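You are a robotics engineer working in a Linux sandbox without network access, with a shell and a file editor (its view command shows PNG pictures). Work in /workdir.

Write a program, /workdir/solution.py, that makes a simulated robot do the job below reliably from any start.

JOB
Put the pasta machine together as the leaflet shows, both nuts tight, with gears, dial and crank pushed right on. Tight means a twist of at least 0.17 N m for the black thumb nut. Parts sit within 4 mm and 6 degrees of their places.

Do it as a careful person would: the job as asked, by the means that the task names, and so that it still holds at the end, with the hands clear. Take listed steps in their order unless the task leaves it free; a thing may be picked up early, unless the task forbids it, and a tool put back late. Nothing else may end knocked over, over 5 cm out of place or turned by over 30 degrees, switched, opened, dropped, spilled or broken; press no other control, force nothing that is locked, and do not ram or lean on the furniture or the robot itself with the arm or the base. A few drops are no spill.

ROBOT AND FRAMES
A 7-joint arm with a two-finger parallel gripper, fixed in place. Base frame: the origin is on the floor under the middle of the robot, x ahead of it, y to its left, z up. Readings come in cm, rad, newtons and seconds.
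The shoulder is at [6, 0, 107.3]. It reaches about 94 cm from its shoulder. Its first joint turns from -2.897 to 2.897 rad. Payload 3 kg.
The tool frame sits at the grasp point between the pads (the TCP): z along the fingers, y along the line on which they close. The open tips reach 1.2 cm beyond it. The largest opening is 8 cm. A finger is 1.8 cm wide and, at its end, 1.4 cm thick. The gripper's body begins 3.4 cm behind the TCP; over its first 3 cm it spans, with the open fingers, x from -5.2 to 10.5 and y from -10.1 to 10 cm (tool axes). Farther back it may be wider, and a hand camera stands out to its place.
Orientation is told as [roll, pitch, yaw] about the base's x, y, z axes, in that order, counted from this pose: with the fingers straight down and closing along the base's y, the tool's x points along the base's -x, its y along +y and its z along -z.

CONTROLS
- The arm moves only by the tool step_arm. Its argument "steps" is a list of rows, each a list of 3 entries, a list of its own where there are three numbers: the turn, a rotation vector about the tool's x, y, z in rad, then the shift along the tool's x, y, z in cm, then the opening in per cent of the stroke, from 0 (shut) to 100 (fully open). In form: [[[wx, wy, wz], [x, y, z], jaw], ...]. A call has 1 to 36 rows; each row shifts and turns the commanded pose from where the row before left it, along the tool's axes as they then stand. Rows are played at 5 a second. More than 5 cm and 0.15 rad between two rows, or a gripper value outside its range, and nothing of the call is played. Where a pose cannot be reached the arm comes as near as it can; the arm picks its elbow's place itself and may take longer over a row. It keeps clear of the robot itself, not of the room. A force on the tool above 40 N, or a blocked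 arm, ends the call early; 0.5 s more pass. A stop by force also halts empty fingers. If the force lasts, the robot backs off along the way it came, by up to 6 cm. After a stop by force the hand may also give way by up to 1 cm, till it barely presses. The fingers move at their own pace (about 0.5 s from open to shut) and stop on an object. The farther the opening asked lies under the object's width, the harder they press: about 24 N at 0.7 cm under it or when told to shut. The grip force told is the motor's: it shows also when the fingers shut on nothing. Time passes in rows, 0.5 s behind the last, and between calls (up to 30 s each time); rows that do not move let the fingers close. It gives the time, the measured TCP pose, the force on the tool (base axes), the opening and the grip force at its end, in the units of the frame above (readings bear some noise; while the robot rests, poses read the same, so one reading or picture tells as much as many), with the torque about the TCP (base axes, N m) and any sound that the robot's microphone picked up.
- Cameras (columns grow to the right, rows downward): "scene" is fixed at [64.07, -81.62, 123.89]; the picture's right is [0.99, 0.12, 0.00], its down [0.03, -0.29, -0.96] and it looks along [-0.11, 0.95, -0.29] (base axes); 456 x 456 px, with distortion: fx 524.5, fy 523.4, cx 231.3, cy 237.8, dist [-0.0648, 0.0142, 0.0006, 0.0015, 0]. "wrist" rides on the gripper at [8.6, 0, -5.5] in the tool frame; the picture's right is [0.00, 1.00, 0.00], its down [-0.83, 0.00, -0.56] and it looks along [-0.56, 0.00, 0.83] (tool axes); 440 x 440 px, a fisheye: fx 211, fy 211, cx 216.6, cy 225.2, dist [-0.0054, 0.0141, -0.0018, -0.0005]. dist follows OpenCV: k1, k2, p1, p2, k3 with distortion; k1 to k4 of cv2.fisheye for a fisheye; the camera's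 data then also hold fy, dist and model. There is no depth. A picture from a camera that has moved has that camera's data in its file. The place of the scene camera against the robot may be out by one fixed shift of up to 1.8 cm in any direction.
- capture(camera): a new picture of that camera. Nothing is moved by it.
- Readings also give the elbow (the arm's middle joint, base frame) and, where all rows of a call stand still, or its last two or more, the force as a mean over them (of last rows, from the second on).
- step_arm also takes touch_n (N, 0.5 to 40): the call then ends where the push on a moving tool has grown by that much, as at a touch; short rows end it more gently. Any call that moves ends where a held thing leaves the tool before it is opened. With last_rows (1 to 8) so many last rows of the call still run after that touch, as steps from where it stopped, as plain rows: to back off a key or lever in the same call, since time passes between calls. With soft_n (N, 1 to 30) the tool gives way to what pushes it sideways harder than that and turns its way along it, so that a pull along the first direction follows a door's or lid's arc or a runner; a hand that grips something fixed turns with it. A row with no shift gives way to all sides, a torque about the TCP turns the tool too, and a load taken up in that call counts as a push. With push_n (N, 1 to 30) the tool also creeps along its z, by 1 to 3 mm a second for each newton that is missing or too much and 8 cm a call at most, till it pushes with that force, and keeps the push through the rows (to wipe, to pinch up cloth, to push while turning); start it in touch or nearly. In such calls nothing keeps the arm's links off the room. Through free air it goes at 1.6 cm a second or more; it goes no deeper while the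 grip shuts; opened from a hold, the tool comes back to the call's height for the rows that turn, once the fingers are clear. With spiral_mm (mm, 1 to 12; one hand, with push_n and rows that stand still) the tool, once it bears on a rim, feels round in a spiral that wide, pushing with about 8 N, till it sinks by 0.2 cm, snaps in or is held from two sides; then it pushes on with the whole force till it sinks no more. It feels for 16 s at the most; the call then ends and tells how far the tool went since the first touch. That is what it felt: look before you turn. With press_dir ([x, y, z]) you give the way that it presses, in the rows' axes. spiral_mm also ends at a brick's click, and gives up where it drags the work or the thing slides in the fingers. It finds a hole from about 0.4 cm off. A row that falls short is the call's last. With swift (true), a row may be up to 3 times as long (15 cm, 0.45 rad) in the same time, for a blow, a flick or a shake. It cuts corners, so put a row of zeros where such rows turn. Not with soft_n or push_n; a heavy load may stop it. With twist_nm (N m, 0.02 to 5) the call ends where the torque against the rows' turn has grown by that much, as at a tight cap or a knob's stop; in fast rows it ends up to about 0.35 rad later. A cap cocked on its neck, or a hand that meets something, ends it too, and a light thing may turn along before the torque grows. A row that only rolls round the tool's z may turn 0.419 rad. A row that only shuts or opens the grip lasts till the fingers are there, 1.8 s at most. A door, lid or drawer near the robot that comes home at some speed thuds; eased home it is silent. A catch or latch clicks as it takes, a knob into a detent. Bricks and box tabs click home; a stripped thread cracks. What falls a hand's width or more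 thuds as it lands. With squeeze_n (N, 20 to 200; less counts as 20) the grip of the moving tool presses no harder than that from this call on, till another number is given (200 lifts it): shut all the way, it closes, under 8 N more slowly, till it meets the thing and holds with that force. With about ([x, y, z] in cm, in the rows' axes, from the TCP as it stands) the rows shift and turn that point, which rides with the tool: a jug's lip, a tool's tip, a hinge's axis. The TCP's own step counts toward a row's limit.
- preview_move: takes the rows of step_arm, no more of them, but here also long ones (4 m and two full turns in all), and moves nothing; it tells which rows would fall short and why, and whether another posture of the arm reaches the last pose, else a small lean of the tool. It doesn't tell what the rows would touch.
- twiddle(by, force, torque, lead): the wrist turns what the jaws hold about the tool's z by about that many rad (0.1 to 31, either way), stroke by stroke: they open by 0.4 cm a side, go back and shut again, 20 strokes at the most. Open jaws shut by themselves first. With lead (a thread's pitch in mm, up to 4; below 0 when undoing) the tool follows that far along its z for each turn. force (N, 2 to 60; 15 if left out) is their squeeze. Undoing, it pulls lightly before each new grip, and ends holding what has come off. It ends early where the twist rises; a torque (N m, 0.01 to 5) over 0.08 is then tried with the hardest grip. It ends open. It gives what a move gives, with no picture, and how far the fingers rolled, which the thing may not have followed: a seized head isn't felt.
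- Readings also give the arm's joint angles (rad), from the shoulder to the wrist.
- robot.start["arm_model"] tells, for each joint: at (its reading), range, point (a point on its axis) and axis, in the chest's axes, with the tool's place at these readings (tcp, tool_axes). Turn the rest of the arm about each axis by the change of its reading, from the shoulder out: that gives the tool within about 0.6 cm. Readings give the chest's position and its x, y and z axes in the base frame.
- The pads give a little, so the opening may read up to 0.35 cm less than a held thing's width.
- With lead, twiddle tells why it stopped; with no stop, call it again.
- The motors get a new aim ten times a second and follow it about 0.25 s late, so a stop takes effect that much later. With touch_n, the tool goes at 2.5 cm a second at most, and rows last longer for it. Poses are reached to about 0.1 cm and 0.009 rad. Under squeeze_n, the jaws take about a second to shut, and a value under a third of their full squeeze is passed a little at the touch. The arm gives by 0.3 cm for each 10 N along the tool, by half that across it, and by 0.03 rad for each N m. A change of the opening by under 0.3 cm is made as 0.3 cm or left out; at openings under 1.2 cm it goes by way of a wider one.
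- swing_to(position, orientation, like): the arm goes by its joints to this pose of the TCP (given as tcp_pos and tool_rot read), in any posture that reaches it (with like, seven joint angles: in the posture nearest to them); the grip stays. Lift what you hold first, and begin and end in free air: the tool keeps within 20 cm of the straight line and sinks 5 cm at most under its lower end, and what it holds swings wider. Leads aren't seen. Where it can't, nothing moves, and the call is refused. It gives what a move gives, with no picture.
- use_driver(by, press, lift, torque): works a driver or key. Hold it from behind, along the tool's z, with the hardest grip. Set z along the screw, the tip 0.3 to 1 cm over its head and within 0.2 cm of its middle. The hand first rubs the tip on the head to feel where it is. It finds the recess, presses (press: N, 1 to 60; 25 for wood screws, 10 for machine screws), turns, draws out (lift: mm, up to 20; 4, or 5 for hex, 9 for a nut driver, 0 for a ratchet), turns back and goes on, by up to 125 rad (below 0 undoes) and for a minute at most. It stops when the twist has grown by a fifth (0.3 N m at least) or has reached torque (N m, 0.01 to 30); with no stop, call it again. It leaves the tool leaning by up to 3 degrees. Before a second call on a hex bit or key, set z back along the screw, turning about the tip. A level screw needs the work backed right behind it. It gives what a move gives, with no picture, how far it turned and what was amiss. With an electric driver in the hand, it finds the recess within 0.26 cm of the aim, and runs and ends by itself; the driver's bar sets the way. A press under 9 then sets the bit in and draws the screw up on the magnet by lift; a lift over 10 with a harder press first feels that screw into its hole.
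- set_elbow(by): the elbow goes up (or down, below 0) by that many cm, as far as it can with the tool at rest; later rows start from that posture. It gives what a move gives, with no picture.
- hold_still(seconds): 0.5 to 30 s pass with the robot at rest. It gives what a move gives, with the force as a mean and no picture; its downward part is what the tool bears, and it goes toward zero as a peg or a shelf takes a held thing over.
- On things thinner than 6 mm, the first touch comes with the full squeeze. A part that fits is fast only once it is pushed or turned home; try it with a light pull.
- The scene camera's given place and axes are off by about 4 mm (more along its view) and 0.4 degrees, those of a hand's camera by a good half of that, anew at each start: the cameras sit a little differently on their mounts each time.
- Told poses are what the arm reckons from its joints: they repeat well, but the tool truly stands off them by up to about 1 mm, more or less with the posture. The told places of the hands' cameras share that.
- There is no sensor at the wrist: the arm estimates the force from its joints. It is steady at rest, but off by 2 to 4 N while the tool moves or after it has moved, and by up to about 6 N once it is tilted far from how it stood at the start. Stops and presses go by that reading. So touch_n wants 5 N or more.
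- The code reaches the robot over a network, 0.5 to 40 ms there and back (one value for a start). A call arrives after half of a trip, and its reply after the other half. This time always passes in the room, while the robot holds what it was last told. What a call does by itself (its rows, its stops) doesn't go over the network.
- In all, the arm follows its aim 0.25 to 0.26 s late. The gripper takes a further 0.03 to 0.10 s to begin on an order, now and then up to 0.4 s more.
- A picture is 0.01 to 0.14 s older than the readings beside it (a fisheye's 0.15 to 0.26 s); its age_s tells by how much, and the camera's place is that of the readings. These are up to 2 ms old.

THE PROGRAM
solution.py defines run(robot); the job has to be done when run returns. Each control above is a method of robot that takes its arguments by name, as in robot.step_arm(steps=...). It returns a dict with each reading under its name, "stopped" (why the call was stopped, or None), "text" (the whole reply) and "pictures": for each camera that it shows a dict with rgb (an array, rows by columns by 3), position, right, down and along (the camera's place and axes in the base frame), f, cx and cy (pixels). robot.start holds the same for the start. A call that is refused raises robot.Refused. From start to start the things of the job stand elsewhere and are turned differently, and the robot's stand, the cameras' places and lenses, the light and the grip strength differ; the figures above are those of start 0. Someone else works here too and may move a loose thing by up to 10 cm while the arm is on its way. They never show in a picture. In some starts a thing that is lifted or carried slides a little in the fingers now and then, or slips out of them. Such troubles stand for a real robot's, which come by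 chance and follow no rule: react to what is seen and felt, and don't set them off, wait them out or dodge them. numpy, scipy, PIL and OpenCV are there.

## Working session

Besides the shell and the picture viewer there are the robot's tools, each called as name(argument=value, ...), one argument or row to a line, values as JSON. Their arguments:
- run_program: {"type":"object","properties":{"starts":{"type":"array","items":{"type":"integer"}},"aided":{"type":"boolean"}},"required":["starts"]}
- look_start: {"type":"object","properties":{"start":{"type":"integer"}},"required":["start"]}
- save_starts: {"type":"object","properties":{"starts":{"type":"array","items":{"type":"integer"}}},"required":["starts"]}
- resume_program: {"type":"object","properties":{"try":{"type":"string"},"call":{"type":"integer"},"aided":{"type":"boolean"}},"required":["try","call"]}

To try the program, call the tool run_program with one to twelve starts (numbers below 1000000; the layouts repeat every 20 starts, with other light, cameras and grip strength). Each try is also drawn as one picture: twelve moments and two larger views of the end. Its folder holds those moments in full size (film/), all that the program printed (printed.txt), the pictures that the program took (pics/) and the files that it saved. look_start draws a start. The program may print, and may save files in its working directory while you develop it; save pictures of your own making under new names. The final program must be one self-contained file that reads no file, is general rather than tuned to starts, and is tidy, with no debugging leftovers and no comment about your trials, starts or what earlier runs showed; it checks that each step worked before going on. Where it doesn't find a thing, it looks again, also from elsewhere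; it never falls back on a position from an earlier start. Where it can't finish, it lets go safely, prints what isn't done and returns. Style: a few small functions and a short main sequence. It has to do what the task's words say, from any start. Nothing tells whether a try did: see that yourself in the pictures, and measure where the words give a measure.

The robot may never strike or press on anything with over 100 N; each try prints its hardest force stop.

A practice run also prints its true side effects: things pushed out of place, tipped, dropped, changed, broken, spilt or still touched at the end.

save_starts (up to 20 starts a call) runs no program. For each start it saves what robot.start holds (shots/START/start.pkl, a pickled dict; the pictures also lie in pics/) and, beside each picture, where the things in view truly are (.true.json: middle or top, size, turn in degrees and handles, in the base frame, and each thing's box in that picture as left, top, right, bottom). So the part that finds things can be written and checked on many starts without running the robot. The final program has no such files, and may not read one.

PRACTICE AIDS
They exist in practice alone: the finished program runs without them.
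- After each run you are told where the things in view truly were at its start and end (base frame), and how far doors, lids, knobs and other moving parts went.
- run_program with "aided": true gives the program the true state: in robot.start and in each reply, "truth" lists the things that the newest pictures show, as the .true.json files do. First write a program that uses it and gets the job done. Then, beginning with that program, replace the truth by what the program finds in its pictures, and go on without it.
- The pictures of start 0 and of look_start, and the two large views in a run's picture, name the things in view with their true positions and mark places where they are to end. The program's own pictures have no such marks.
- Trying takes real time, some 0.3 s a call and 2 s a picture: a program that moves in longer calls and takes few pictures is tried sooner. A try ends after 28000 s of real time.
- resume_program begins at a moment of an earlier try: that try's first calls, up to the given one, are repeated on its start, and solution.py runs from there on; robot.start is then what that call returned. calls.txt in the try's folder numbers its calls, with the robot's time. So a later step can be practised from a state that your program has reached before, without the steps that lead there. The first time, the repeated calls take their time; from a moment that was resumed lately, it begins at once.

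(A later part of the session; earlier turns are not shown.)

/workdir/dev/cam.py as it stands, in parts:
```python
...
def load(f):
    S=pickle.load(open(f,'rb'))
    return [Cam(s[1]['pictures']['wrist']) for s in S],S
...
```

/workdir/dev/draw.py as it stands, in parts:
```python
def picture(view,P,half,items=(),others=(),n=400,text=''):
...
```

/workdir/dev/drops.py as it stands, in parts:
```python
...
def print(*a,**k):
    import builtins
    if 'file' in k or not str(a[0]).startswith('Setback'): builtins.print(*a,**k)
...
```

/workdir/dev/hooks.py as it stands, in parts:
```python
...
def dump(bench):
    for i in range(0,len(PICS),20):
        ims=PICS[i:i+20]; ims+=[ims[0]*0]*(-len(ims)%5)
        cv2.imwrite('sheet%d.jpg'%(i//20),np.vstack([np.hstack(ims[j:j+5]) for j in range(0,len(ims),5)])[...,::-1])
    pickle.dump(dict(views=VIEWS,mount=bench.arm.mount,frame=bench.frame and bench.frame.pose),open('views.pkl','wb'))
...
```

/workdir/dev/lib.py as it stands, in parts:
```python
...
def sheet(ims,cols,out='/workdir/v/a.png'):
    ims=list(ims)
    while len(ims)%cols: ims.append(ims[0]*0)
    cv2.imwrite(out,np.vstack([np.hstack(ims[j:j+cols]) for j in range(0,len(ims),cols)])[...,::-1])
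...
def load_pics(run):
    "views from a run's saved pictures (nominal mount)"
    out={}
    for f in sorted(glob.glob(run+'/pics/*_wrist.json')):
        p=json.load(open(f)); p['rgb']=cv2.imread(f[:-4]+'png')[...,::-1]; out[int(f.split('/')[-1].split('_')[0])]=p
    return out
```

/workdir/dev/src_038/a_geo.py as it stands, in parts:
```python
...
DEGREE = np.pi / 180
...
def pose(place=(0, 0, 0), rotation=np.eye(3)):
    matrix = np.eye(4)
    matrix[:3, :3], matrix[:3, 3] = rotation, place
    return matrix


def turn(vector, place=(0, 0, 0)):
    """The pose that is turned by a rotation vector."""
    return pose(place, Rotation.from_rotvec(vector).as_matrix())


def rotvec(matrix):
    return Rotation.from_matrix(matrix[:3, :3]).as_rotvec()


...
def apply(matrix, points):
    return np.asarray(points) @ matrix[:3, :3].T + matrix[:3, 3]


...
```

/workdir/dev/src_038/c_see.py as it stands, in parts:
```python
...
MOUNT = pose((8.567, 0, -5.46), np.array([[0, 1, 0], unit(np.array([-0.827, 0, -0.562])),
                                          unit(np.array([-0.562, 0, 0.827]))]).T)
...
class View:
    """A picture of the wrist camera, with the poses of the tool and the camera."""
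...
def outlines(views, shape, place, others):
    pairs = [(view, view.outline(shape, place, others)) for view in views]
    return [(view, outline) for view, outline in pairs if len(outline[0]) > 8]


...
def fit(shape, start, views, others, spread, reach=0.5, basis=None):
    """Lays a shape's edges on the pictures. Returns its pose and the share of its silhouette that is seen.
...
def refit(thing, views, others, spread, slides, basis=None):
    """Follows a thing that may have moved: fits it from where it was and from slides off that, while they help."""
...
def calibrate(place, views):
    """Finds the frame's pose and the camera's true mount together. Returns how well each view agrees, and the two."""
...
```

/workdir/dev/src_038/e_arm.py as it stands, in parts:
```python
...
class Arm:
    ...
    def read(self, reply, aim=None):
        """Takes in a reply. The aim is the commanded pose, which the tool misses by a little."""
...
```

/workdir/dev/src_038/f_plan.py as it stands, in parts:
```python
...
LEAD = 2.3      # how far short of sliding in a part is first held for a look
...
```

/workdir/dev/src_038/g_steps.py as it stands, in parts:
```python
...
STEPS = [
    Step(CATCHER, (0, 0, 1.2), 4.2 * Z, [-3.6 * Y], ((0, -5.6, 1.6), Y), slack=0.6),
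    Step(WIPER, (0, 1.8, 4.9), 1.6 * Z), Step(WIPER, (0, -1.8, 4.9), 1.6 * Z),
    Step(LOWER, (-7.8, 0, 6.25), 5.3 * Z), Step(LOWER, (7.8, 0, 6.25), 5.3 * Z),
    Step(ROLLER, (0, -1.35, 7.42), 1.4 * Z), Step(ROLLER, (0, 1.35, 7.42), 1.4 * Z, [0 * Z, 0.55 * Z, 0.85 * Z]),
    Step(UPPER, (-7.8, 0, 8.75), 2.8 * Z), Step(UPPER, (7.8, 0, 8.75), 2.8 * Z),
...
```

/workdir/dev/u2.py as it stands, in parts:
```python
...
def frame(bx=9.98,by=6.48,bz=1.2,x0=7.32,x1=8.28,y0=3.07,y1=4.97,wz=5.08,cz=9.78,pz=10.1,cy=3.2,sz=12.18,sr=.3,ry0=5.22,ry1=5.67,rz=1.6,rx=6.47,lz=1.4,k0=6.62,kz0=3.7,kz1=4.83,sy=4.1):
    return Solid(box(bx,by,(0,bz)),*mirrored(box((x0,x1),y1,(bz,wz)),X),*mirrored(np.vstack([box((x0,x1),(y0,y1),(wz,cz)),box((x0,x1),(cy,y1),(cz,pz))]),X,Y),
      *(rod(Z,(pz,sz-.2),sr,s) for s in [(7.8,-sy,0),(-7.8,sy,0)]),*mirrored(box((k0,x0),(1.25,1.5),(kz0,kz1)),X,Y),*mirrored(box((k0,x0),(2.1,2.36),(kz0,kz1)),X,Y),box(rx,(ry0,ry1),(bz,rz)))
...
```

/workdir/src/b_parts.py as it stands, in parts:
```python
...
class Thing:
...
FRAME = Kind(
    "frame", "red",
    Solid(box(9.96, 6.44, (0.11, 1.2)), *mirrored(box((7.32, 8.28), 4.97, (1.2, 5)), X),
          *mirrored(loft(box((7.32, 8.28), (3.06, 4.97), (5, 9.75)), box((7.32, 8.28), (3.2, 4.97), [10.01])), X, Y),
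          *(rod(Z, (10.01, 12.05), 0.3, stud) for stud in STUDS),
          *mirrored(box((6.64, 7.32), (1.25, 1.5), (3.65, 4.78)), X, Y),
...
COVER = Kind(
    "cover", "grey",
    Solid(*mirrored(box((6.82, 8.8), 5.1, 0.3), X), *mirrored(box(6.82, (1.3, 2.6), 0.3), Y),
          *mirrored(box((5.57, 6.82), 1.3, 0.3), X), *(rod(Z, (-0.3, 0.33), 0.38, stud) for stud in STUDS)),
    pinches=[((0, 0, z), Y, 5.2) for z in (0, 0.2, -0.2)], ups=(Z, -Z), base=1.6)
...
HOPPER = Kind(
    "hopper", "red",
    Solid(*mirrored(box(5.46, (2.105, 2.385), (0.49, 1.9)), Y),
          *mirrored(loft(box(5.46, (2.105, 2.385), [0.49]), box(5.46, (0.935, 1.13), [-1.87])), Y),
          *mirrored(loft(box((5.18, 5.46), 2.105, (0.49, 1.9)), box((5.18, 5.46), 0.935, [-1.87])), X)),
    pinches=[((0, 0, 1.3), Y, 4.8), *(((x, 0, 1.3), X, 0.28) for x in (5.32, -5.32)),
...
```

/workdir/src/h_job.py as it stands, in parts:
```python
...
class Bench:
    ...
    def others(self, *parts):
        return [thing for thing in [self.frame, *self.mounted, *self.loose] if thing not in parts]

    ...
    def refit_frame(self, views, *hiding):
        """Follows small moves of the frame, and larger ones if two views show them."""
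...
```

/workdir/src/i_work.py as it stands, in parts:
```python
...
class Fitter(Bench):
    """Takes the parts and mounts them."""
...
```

View /workdir/v/a.png

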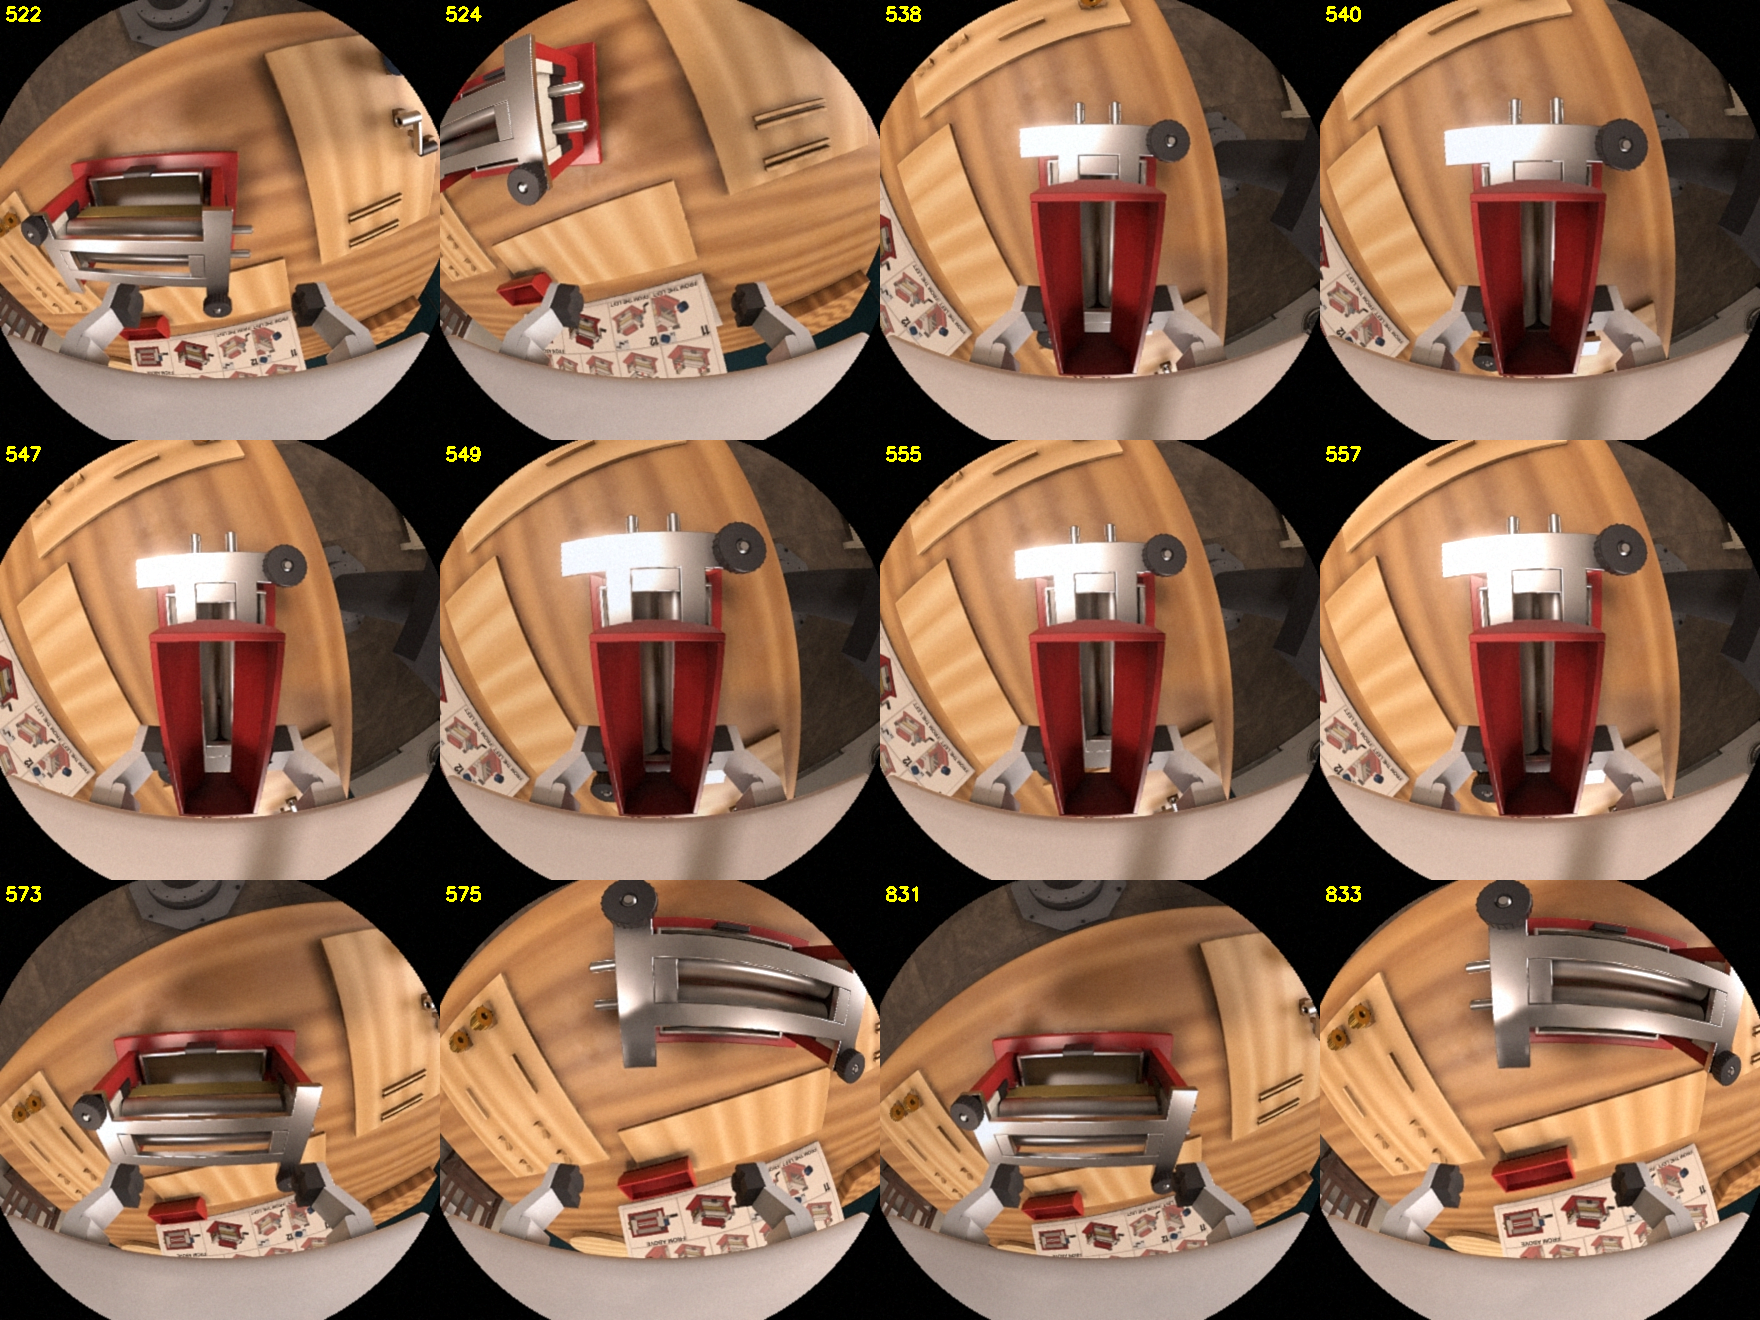

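View /workdir/v/b.png

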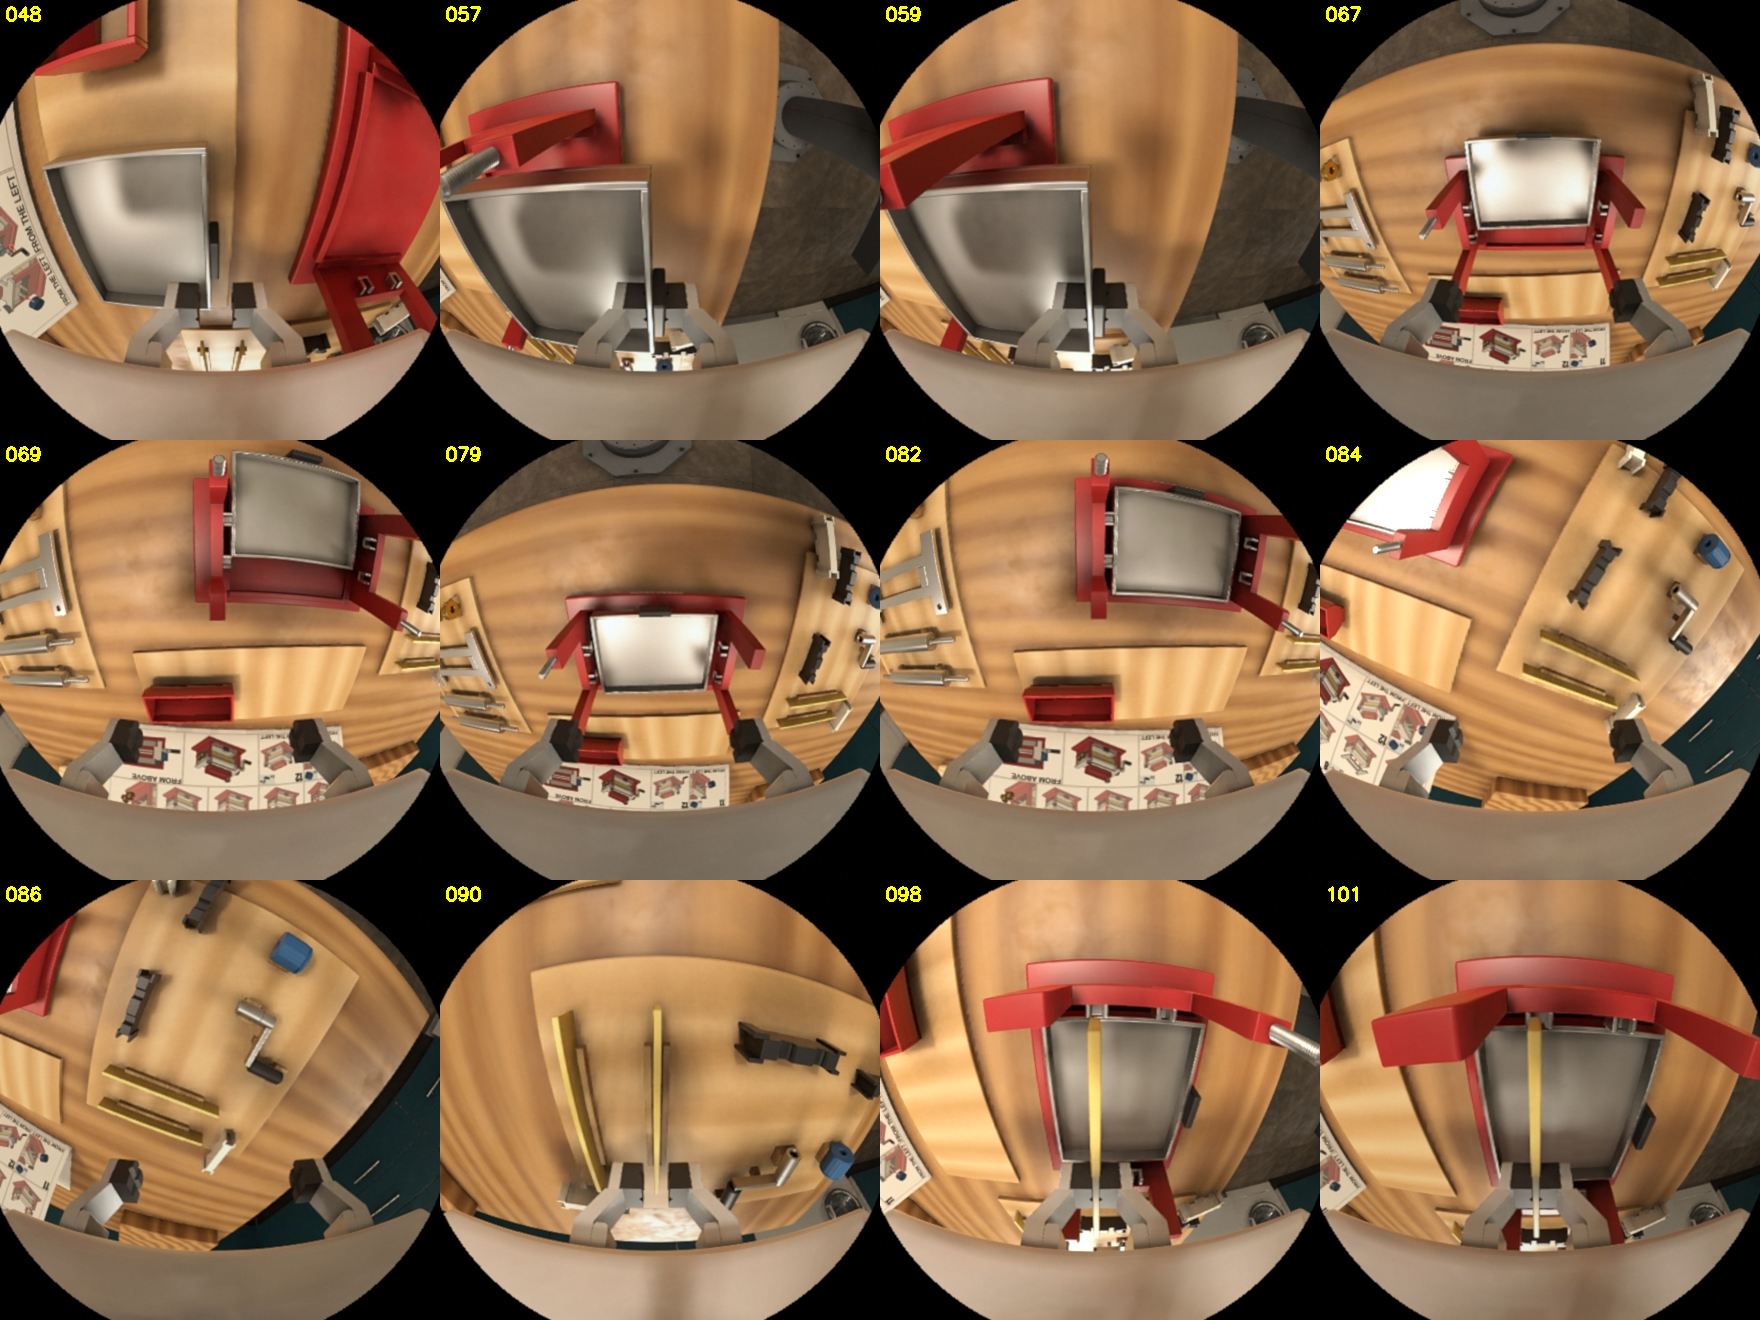

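```bash
cd /workdir; sed -n '/^FRAME/,/^LAID_OUT/p' src/b_parts.py; sed -n 1,200p dev/draw.py | head -40; grep -n "" runs/039_start613/calls.txt | sed -n 40,80p | tr '\n' ';'
```

```text
FRAME = Kind(
    "frame", "red",
    Solid(box(9.96, 6.44, (0.11, 1.2)), *mirrored(box((7.32, 8.28), 4.97, (1.2, 5)), X),
          *mirrored(loft(box((7.32, 8.28), (3.06, 4.97), (5, 9.75)), box((7.32, 8.28), (3.2, 4.97), [10.01])), X, Y),
          *(rod(Z, (10.01, 12.05), 0.3, stud) for stud in STUDS),
          *mirrored(box((6.64, 7.32), (1.25, 1.5), (3.65, 4.78)), X, Y),
          *mirrored(box((6.64, 7.32), (2.1, 2.36), (3.65, 4.78)), X, Y)))
CATCHER = Kind(
    "flour catcher", "grey",
    Solid(box(6.38, 4.96, (0, 0.15)), *mirrored(box(6.38, (4.83, 4.96), (0.15, 1.55)), Y),
          *mirrored(box((6.25, 6.38), 4.83, (0.15, 1.55)), X), box(1.45, (-5.58, -4.96), (0.4, 2.57))),
    pinches=[((0, -5.22, 1.5), Y, 0.75), ((0, 4.92, 1.25), Y, 0.15),
             *(((x, -4.92, 1.25), Y, 0.15) for x in (3.2, -3.2))],
    base=0.8)
WIPER = Kind(
    "wiper", "yellow", Solid(box(7.2, 0.2, 1.1)),
    pinches=[pinch for x in (0, -2.5, 2.5, -5, 5) for pinch in (((x, 0, 0.7), Y, 0.4), ((x, 0.25, 0), Z, 2.2))],
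    ups=(Z, Y), base=0.8, fixture=[box(5, 0.7, (-1.1, -0.3))])
LOWER = Kind(
    "lower bearing", "black", Solid(*BEARING, spacing=0.15),
    pinches=[((0, 0, 0.6), X, 1.1), *EDGE_PINCHES], ups=(Z, X, -X, -Z), twins=HALF_TURN)
UPPER = Kind(
    "upper bearing", "white", Solid(*(piece * (1, 1, -1) for piece in BEARING), spacing=0.15),
    pinches=[((0, 0, 0.85), X, 1.1), *EDGE_PINCHES], ups=(Z, X, -X, -Z), twins=HALF_TURN)
ROLLER = Kind(
    "roller", "grey", Solid(rod(X, (-6.8, 6.8), 1.25), rod(X, (-11, 11), 0.4), spacing=0.35),
    pinches=[((0, 0, 0), Y, 2.5)], twins=spun(X), base=1.15, fixture=mirrored(box((4.2, 5.6), 1.4, (-1.65, -0.7)), X))
COVER = Kind(
    "cover", "grey",
    Solid(*mirrored(box((6.82, 8.8), 5.1, 0.3), X), *mirrored(box(6.82, (1.3, 2.6), 0.3), Y),
          *mirrored(box((5.57, 6.82), 1.3, 0.3), X), *(rod(Z, (-0.3, 0.33), 0.38, stud) for stud in STUDS)),
    pinches=[((0, 0, z), Y, 5.2) for z in (0, 0.2, -0.2)], ups=(Z, -Z), base=1.6)
NUT = Kind(
    "thumb nut", "black",
    Solid(rod(Z, (-0.16, 0.8), 1.28), rod(Z, (-0.8, -0.16), 0.65), rod(Z, (0, 0.83), 0.36), spacing=0.15),
    pinches=[((0, 0, 0.3), Y, 2.55), ((0, 0, -0.1), Y, 2.55), ((0, 0, 0), Z, 1.6)], ups=(Z, X, -Z), twins=spun(Z))
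HOPPER = Kind(
    "hopper", "red",
    Solid(*mirrored(box(5.46, (2.105, 2.385), (0.49, 1.9)), Y),
          *mirrored(loft(box(5.46, (2.105, 2.385), [0.49]), box(5.46, (0.935, 1.13), [-1.87])), Y),
          *mirrored(loft(box((5.18, 5.46), 2.105, (0.49, 1.9)), box((5.18, 5.46), 0.935, [-1.87])), X)),
    pinches=[((0, 0, 1.3), Y, 4.8), *(((x, 0, 1.3), X, 0.28) for x in (5.32, -5.32)),
             *(((0, y, 0), Z, 3.77) for y in (1, -1))],
    ups=(Z, unit(Z + 1.88 * Y), unit(Z - 1.88 * Y), Y, -Y), base=0.8)
GEAR = Kind(
    "gear", "brass",
    Solid(rod(X, (-1.1, 0.1), 1.28), rod(X, (0.1, 1.1), 0.75), rod(X, (-1.13, 1.13), 0.43), spacing=0.15),
    pinches=[((1.25, 0, 0), Y, 1.5), ((-0.3, 0, 0), Y, 2.55), ((0, 0, 0), X, 2.2)],
    ups=(Z, X, -X), twins=spun(X), base=1.12, fixture=[box((-1.1, 0.1), 1.3, (-1.65, -0.8))])
DIAL = Kind(
    "dial", "blue", Solid(rod(X, (-1.4, 1.4), 1.6), rod(X, (0, 1.43), 0.48), spacing=0.15),
    pinches=[((-0.2, 0, 0), Y, 3.2), ((0, 0, 0), X, 2.8)],
    ups=(Z, -X, X), twins=spun(X), base=1.1, fixture=[box(1, 1.6, (-1.9, -1))],
    marks=[*((1.4 * X, X, 0.8 * aside) for aside in (Y, Z)),
           *((1.6 * spin[:3, 1] - 1.05 * X, spin[:3, 1], 0.3 * X) for spin in spun(X, 30))])
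CRANK = Kind(
    "crank", "plain",
    Solid(rod(X, (0.1, 3.87), 0.8), rod(X, (1.5, 3.9), 0.46), box((0.1, 0.6), (0, 5), 0.56),
          rod(X, (-3.85, 0.1), 0.77, (0, 4.8, 0)), spacing=0.15),
    pinches=[(point, spin[:3, 1], 1.57) for point in ((-1.3, 4.8, 0), (1.7, 0, 0)) for spin in spun(X)[:12]],
    ups=(Z, unit(Z - 0.3 * Y), unit(Z + 0.3 * Y), -Z))
LAID_OUT = {CATCHER: 1, COVER: 1, ROLLER: 2, HOPPER: 1, DIAL: 1, CRANK: 1, WIPER: 2, GEAR: 2}
def picture(view,P,half,items=(),others=(),n=400,text=''):
    "upright pinhole view at P with outlines of items [(shape,pose)]"
    P=np.asarray(P,float); d=P-view.eye; L=norm(d); d=d/L
    r=-view.camera[:3,0]; r=unit(r-d*(r@d)); dn=np.cross(d,r)
    a=(np.arange(n)-(n-1)/2)*2*half/n
    im=np.ascontiguousarray(np.clip(view.sample(view.project(P+a[None,:,None]*r+a[:,None,None]*dn)),0,255).astype(np.uint8))
    for k,(shape,T) in enumerate(items):
        q=apply(T,view.outline(shape,T,others if k==0 else list(others)+[Thing(Kind('','',items[0][0]),items[0][1])])[0])-view.eye
        for u,v in np.stack([q@r,q@dn],-1)*(L/(q@d))[:,None]*n/(2*half)+(n-1)/2:
            if 0<=u<n and 0<=v<n: cv2.circle(im,(int(u*16),int(v*16)),12,[(0,255,0),(0,255,255),(255,0,255)][k%3],-1,cv2.LINE_AA,4)
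    cv2.putText(im,text,(4,15),0,.5,(0,0,0),3); cv2.putText(im,text,(4,15),0,.5,(255,255,255),1)
    return im
40:40 126.2 s step_arm;41:41 127.9 s step_arm;42:42 130.0 s step_arm;43:43 134.1 s step_arm;44:44 138.1 s step_arm;45:45 138.1 s capture;46:46 140.2 s step_arm;47:47 140.2 s capture;48:48 141.8 s step_arm;49:49 145.8 s step_arm;50:50 147.5 s step_arm;51:51 150.1 s step_arm;52:52 154.2 s step_arm;53:53 154.2 s capture;54:54 156.5 s step_arm;55:55 156.5 s capture;56:56 161.8 s step_arm;57:57 166.8 s step_arm;58:58 168.9 s step_arm;59:59 173.6 s step_arm;60:60 175.1 s step_arm;61:61 177.6 s step_arm;62:62 181.7 s step_arm;63:63 181.7 s capture;64:64 184.1 s step_arm;65:65 184.1 s capture;66:66 187.9 s step_arm;67:67 187.9 s capture;68:68 190.0 s step_arm;69:69 190.1 s capture;70:70 196.1 s step_arm;71:71 200.7 s step_arm;72:72 200.7 s capture;73:73 202.8 s step_arm;74:74 204.2 s step_arm;75:75 205.9 s step_arm;76:76 208.1 s step_arm;77:77 214.0 s step_arm;78:78 218.0 s step_arm;79:79 218.0 s capture;80:80 220.0 s step_arm;
```

```bash
cd /workdir; cat > dev/w2.py <<'E'
exec(open('/workdir/dev/lib.py').read())
def rebuild(run,place):
    P=load_pics(run); ns=sorted(P); 
    return P,ns
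P=load_pics('runs/039_start605'); ns=sorted(P); print(ns[:12])
views=[View(P[n],8,MOUNT) for n in ns[2:7]]
place=turn(Z*-63*DEGREE,(48.5,34.2,74.5))
sc,place,mount=calibrate(place,views); print(sc,place[:3,3],np.degrees(rotvec(place)),(inv(MOUNT)@mount)[:3,3])
pickle.dump((place,mount),open('dev/m605.pkl','wb'))
b=Fitter.__new__(Fitter); b.level=place[2,3]; b.loose=[]
def reset():
    b.frame=Thing(FRAME,turn(Z*-63.6*DEGREE,(48.3,34.3,b.level))); b.mounted=[Thing(s.kind,b.frame.pose@pose(s.seat)) for s in STEPS[:12]]
reset(); F0=b.frame.pose
def show(t): L=inv(F0)@b.frame.pose; print(t,L[:2,3],'%.1f'%np.degrees(rotvec(L)[2]),'sc %.2f'%b.frame.score)
for pair in ((455,457),(463,465),(480,482),(505,507),(522,524),(573,575),(622,624),(677,679),(728,730),(780,782),(831,833),(842,844)):
    reset()
    try: b.refit_frame([View(P[n],8,mount) for n in pair])
    except Setback as e: print(e)
    show(pair)
E
python3 dev/w2.py
```

```text
[0, 1, 4, 6, 9, 11, 14, 17, 19, 22, 24, 26]
[np.float64(0.904969438591488), np.float64(0.8032626249327777), np.float64(0.8270817026072224), np.float64(0.8756886704146973), np.float64(0.9184271979494331)] [48.436 34.348 74.553] [  0.032  -0.051 -62.638] [-0.027 -0.098  0.106]
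(455, 457) [0.03  0.314] -0.1 sc 0.82
(463, 465) [-0.029  0.039] 0.7 sc 0.77
(480, 482) [ 0.011 -0.006] 0.4 sc 0.79
(505, 507) [0.047 0.21 ] 0.4 sc 0.82
(522, 524) [0.036 0.308] -0.3 sc 0.64
(573, 575) [-0.061  0.105] 0.6 sc 0.88
(622, 624) [-0.066  0.083] 0.7 sc 0.86
(677, 679) [-0.061  0.073] 0.6 sc 0.89
(728, 730) [-0.07   0.066] 0.6 sc 0.85
(780, 782) [-0.074  0.074] 0.7 sc 0.84
(831, 833) [-0.05   0.062] 0.7 sc 0.88
(842, 844) [-0.072  0.093] 0.7 sc 0.85
```

```bash
cd /workdir; cat > dev/w3.py <<'E'
exec(open('/workdir/dev/lib.py').read())
P=load_pics('runs/039_start605'); place,mount=pickle.load(open('dev/m605.pkl','rb'))
b=Fitter.__new__(Fitter); b.level=place[2,3]; b.loose=[]
F0=turn(Z*-63.6*DEGREE,(48.3,34.3,b.level))@turn(Z*.65*DEGREE,(-.065,.08,0))
def reset():
    b.frame=Thing(FRAME,F0.copy()); b.mounted=[Thing(s.kind,b.frame.pose@pose(s.seat)) for s in STEPS[:12]]
def show(t): L=inv(F0)@b.frame.pose; print(t,'frame',L[:2,3],'%.1f'%np.degrees(rotvec(L)[2]),'sc %.2f'%b.frame.score,'hopper',(inv(F0)@h.pose)[:3,3],np.degrees(rotvec(inv(F0)@h.pose)),'sc %.2f'%h.score,'hold',hold[:3,3])
ims=[]
for seq in ((538,540,547,549,555,557),(590,592,598,600,606,608),(642,644,650,652),(745,747,753,755),(796,798,804,806)):
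    reset(); views=[]
    v=View(P[seq[0]],4.8,mount)
    hold=inv(v.tool)@pose(np.r_[v.tool[:2,3],b.level+11.7+1.1+LEAD],F0[:3,:3])
    best_=max((fit(HOPPER.shape,v.tool@pose((dx,0,dz))@hold,[v],[],[.3,.02,.3,.01,.1,.01],.6,v.tool) for dx in (-.5,0,.5) for dz in (-.5,0,.5)),key=lambda r:r[1]); hold=inv(v.tool)@best_[0]
    for k,n in enumerate(seq):
        if k%2==0: views=[]
        v=View(P[n],4.8,mount); h=Thing(HOPPER,v.tool@hold)
        refit(h,[v],b.others(),[0.05,0.02,0.05,0.003,0.002,0.003],[0.3,0,0.3,0,0.07,0],v.tool); hold=inv(v.tool)@h.pose
        views.append(v)
        try: b.refit_frame(views[-2:],h)
        except Setback as e: print(e)
        show(n); print('      rim points',[ (int(o[2].sum()),len(o[2])) for _,o in outlines(views,FRAME.shape,b.frame.pose,b.mounted+[h])])
        if k<4 and len(ims)<8: ims.append(picture(v,apply(F0,(5,0,9)),8,[(HOPPER.shape,h.pose),(FRAME.shape,b.frame.pose),(COVER.shape,b.mounted[9].pose)],b.mounted[:9]+b.mounted[10:],440,str(n)))
sheet(ims,4)
E
python3 dev/w3.py
```

```text
538 frame [0.268 0.01 ] -0.0 sc 0.90 hopper [ 0.064  0.114 15.142] [ 0.002 -0.145 -0.049] sc 0.88 hold [-0.219  0.039  1.518]
      rim points [(31, 31)]
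540 frame [-0.463 -0.55 ] -0.2 sc 0.61 hopper [ 0.419  0.081 12.88 ] [ 0.158  0.314 -0.56 ] sc 0.90 hold [-0.214  0.04   1.516]
      rim points [(186, 186), (66, 66)]
547 frame [-0.875 -0.574] -0.3 sc 0.47 hopper [-0.677  0.141 15.153] [ 0.188  0.123 -1.711] sc 0.93 hold [-0.214  0.036  1.51 ]
      rim points [(27, 27)]
549 frame [-1.253 -0.383] -1.4 sc 0.40 hopper [-1.325  0.189 12.774] [ 0.198  0.136 -1.625] sc 0.87 hold [-0.212  0.036  1.51 ]
      rim points [(190, 190), (52, 52)]
555 frame [-1.659  0.159] -1.2 sc 0.57 hopper [-1.32   0.21  15.091] [ 0.068  0.195 -1.889] sc 0.92 hold [-0.213  0.033  1.499]
      rim points [(24, 24)]
557 frame [-1.65  -0.012] 0.6 sc 0.35 hopper [-1.252  0.214 12.847] [ 0.025  0.202 -1.411] sc 0.90 hold [-0.21   0.035  1.495]
      rim points [(144, 144), (25, 25)]
590 frame [0.239 0.039] -0.0 sc 0.94 hopper [ 0.067 -0.005 15.097] [-0.149  0.157 -0.112] sc 0.90 hold [-0.252  0.034  1.793]
      rim points [(30, 30)]
592 frame [-0.408  0.031] -0.1 sc 0.66 hopper [ 0.236  0.002 12.757] [ 0.421  0.394 -0.089] sc 0.93 hold [-0.25   0.034  1.791]
      rim points [(187, 187), (19, 19)]
598 frame [-0.823  0.017] -0.1 sc 0.76 hopper [-0.525  0.039 15.111] [ 0.049  2.802 -0.416] sc 0.87 hold [-0.308  0.033  1.77 ]
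      rim points [(23, 23)]
600 frame [-1.212  0.008] -0.1 sc 0.54 hopper [-0.796  0.068 12.856] [-0.124  0.149 -0.056] sc 0.89 hold [-0.305  0.037  1.756]
      rim points [(191, 191), (64, 64)]
606 frame [-2.057  0.034] 0.1 sc 0.63 hopper [-1.304  0.052 15.088] [0.488 4.96  0.064] sc 0.82 hold [-0.406  0.026  1.747]
      rim points [(52, 52)]
608 frame [-2.005  0.004] 0.0 sc 0.62 hopper [-1.581  0.068 12.854] [0.311 0.008 0.467] sc 0.81 hold [-0.389  0.028  1.712]
      rim points [(169, 169), (112, 112)]
642 frame [0.325 0.061] -0.2 sc 0.92 hopper [-1.496 -0.022 15.212] [ 0.195 -0.706  0.123] sc 0.80 hold [0.046 0.037 1.509]
      rim points [(78, 78)]
644 frame [-0.496  0.064] -0.5 sc 0.86 hopper [-1.497  0.039 12.736] [ 0.199 -0.685  0.202] sc 0.75 hold [0.048 0.04  1.508]
      rim points [(124, 124), (52, 52)]
650 frame [-0.507  0.058] -0.5 sc 0.49 hopper [-1.566 -0.048 15.177] [-0.216  3.157 -0.11 ] sc 0.77 hold [-0.029  0.04   1.468]
      rim points [(109, 109)]
652 frame [0.295 0.05 ] -0.3 sc 0.55 hopper [-1.618  0.046 12.787] [-0.177  0.203  0.006] sc 0.72 hold [-0.021  0.039  1.465]
      rim points [(93, 93), (61, 61)]
745 frame [-0.229  0.077] 0.0 sc 0.61 hopper [-2.35   0.019 15.2  ] [-0.013 -0.106 -0.008] sc 0.83 hold [0.184 0.033 1.834]
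      rim points [(80, 80)]
747 frame [-0.739  0.087] -0.4 sc 0.60 hopper [-2.49   0.088 12.808] [ 0.381 -0.263 -0.05 ] sc 0.79 hold [0.185 0.036 1.833]
      rim points [(105, 105), (60, 60)]
753 frame [-0.739  0.073] -0.3 sc 0.49 hopper [-2.476  0.127 15.01 ] [ 0.171 -0.197  0.04 ] sc 0.73 hold [0.214 0.031 1.834]
      rim points [(73, 73)]
755 frame [-1.108  0.081] -0.4 sc 0.67 hopper [-2.53   0.085 12.754] [ 0.152 -0.135  0.094] sc 0.72 hold [0.217 0.032 1.833]
      rim points [(121, 121), (58, 58)]
796 frame [0.015 0.015] -0.1 sc 0.82 hopper [-1.953  0.003 15.16 ] [0.146 0.346 0.059] sc 0.89 hold [-0.206  0.031  1.51 ]
      rim points [(99, 99)]
798 frame [0.009 0.054] -0.2 sc 0.65 hopper [-1.695  0.029 12.8  ] [0.196 0.352 0.101] sc 0.92 hold [-0.207  0.032  1.512]
      rim points [(210, 210), (96, 96)]
804 frame [0.023 0.033] -0.3 sc 0.87 hopper [-1.967  0.13  15.144] [ 0.341  0.085 -0.789] sc 0.94 hold [-0.207  0.029  1.505]
      rim points [(98, 98)]
806 frame [0.005 0.022] -0.2 sc 0.64 hopper [-1.573  0.174 12.797] [ 0.346  0.105 -0.712] sc 0.88 hold [-0.204  0.031  1.503]
      rim points [(211, 211), (92, 92)]
```

View /workdir/v/a.png

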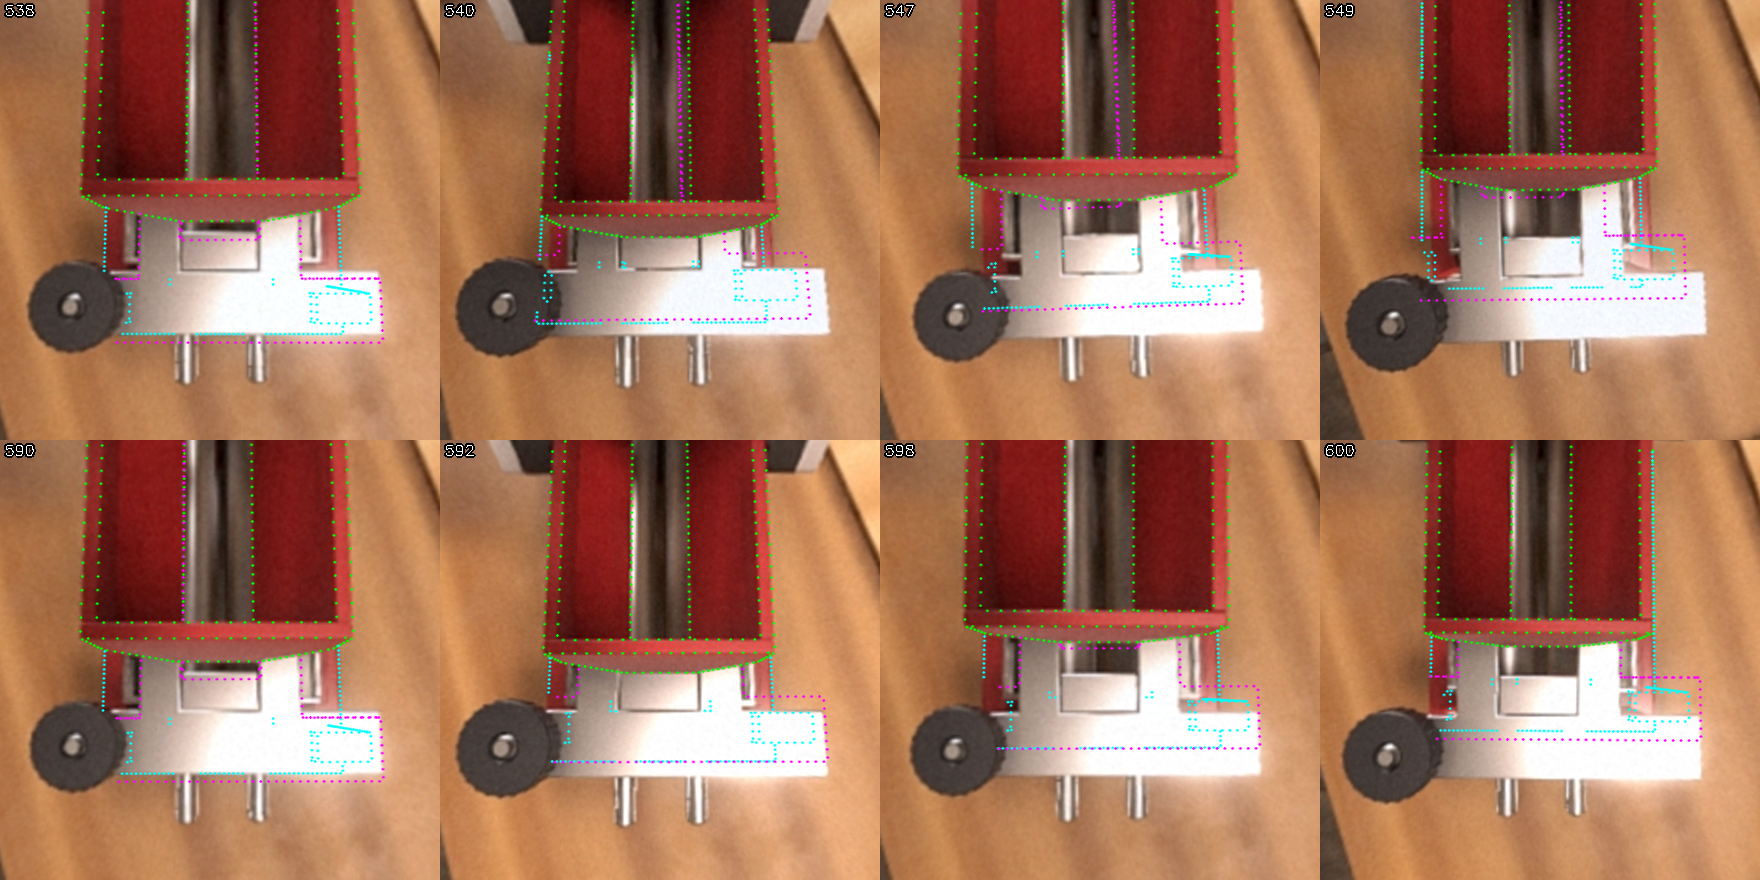

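```bash
cd /workdir; ls -l --time-style=full-iso runs/039_start*/printed.txt dev/final_039.py | awk '{print $7,$9}'; cat > solution.py <<'E'
def run(robot):
    for cam in ("wrist","scene"):
        d=robot.capture(camera=cam)
        for t in d.get("truth",[]):
            if t["name"] in ("flour catcher","pasta machine frame"): print(cam,t)
E
```

```text
09:32:08.999635174 dev/final_039.py
10:48:30.186624214 runs/039_start601/printed.txt
11:02:14.797043284 runs/039_start603/printed.txt
10:48:34.500752447 runs/039_start604/printed.txt
11:22:05.684794501 runs/039_start605/printed.txt
10:52:53.033581217 runs/039_start608/printed.txt
10:43:28.830470961 runs/039_start609/printed.txt
10:52:05.051088337 runs/039_start610/printed.txt
10:47:27.209235838 runs/039_start613/printed.txt
10:49:05.193112518 runs/039_start614/printed.txt
10:48:51.474507265 runs/039_start615/printed.txt
10:47:57.809562534 runs/039_start616/printed.txt
10:59:23.617077617 runs/039_start618/printed.txt
```

resume_program(
  try="039_start613",
  call=62,
  aided=true,
)

```text
start 613: the program ran to its end; ended at 182 s after 2 calls; force stops 0; side effects: none; picture: runs/040_start613/film.png
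truly, at the start (base frame, cm): pasta machine frame middle [65.3, 5.9, 80.6], turned -92.0 degrees; lower bearing middle [54.5, 30.2, 76.5], turned -90.0 degrees; upper bearing middle [51.7, 25.6, 76.4], turned 97.0 degrees; roller wiper middle [75.1, 33.9, 76.4], turned -90.0 degrees; pasta roller middle [73.7, -30.8, 76.9], turned -180.0 degrees; brass gear middle [56.4, -23.0, 76.9], turned 85.0 degrees; lower bearing middle [66.9, 28.3, 76.5], turned 88.0 degrees; upper bearing middle [81.4, 44.0, 76.5], turned 88.0 degrees; roller wiper middle [80.1, 33.9, 76.4], turned -90.0 degrees; pasta roller middle [79.7, -31.0, 76.9], turned -180.0 degrees; brass gear middle [56.3, -29.0, 76.9], turned 85.0 degrees; thickness dial middle [56.1, 39.1, 77.2], turned 85.0 degrees; pasta crank middle [65.5, 41.2, 76.9], turned -180.0 degrees; roller cover middle [65.3, -28.6, 76.4], turned -91.0 degrees; feed hopper middle [83.5, -6.0, 77.2], turned -90.0 degrees; flour catcher middle [83.5, 10.5, 76.6], turned -90.0 degrees
truly, at the end (base frame, cm): pasta machine frame middle [65.3, 5.9, 80.6], turned -92.0 degrees; lower bearing middle [54.5, 30.2, 76.5], turned -90.0 degrees; upper bearing middle [51.7, 25.6, 76.4], turned 97.0 degrees; roller wiper middle [75.1, 33.9, 76.4], turned -90.0 degrees; pasta roller middle [73.7, -30.8, 76.9], turned -180.0 degrees; brass gear middle [56.4, -23.0, 76.9], turned 85.0 degrees; lower bearing middle [66.9, 28.3, 76.5], turned 88.0 degrees; upper bearing middle [81.4, 44.0, 76.5], turned 88.0 degrees; roller wiper middle [80.1, 33.9, 76.4], turned -90.0 degrees; pasta roller middle [79.7, -31.0, 76.9], turned -180.0 degrees; brass gear middle [56.3, -29.0, 76.9], turned 85.0 degrees; thickness dial middle [56.1, 39.1, 77.2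], turned 85.0 degrees; pasta crank middle [65.5, 41.2, 76.9], turned -180.0 degrees; roller cover middle [65.3, -28.6, 76.4], turned -91.0 degrees; feed hopper middle [83.5, -6.0, 77.2], turned -90.0 degrees; flour catcher middle [65.0, 5.8, 77.3], turned -92.0 degrees
wrist {'name': 'pasta machine frame', 'centre': [65.3, 5.9, 80.6], 'size': [20.0, 13.0, 12.2], 'yaw': -92.0, 'tilt': 0, 'foot_top_z': [74.5, 86.7]}
wrist {'name': 'flour catcher', 'centre': [65.0, 5.8, 77.3], 'size': [12.8, 10.6, 2.6], 'yaw': -92.0, 'tilt': 3, 'foot_top_z': [75.7, 78.9]}
scene {'name': 'pasta machine frame', 'centre': [65.3, 5.9, 80.6], 'size': [20.0, 13.0, 12.2], 'yaw': -92.0, 'tilt': 0, 'foot_top_z': [74.5, 86.7]}
scene {'name': 'flour catcher', 'centre': [65.0, 5.8, 77.3], 'size': [12.8, 10.6, 2.6], 'yaw': -92.0, 'tilt': 3, 'foot_top_z': [75.7, 78.9]}
```

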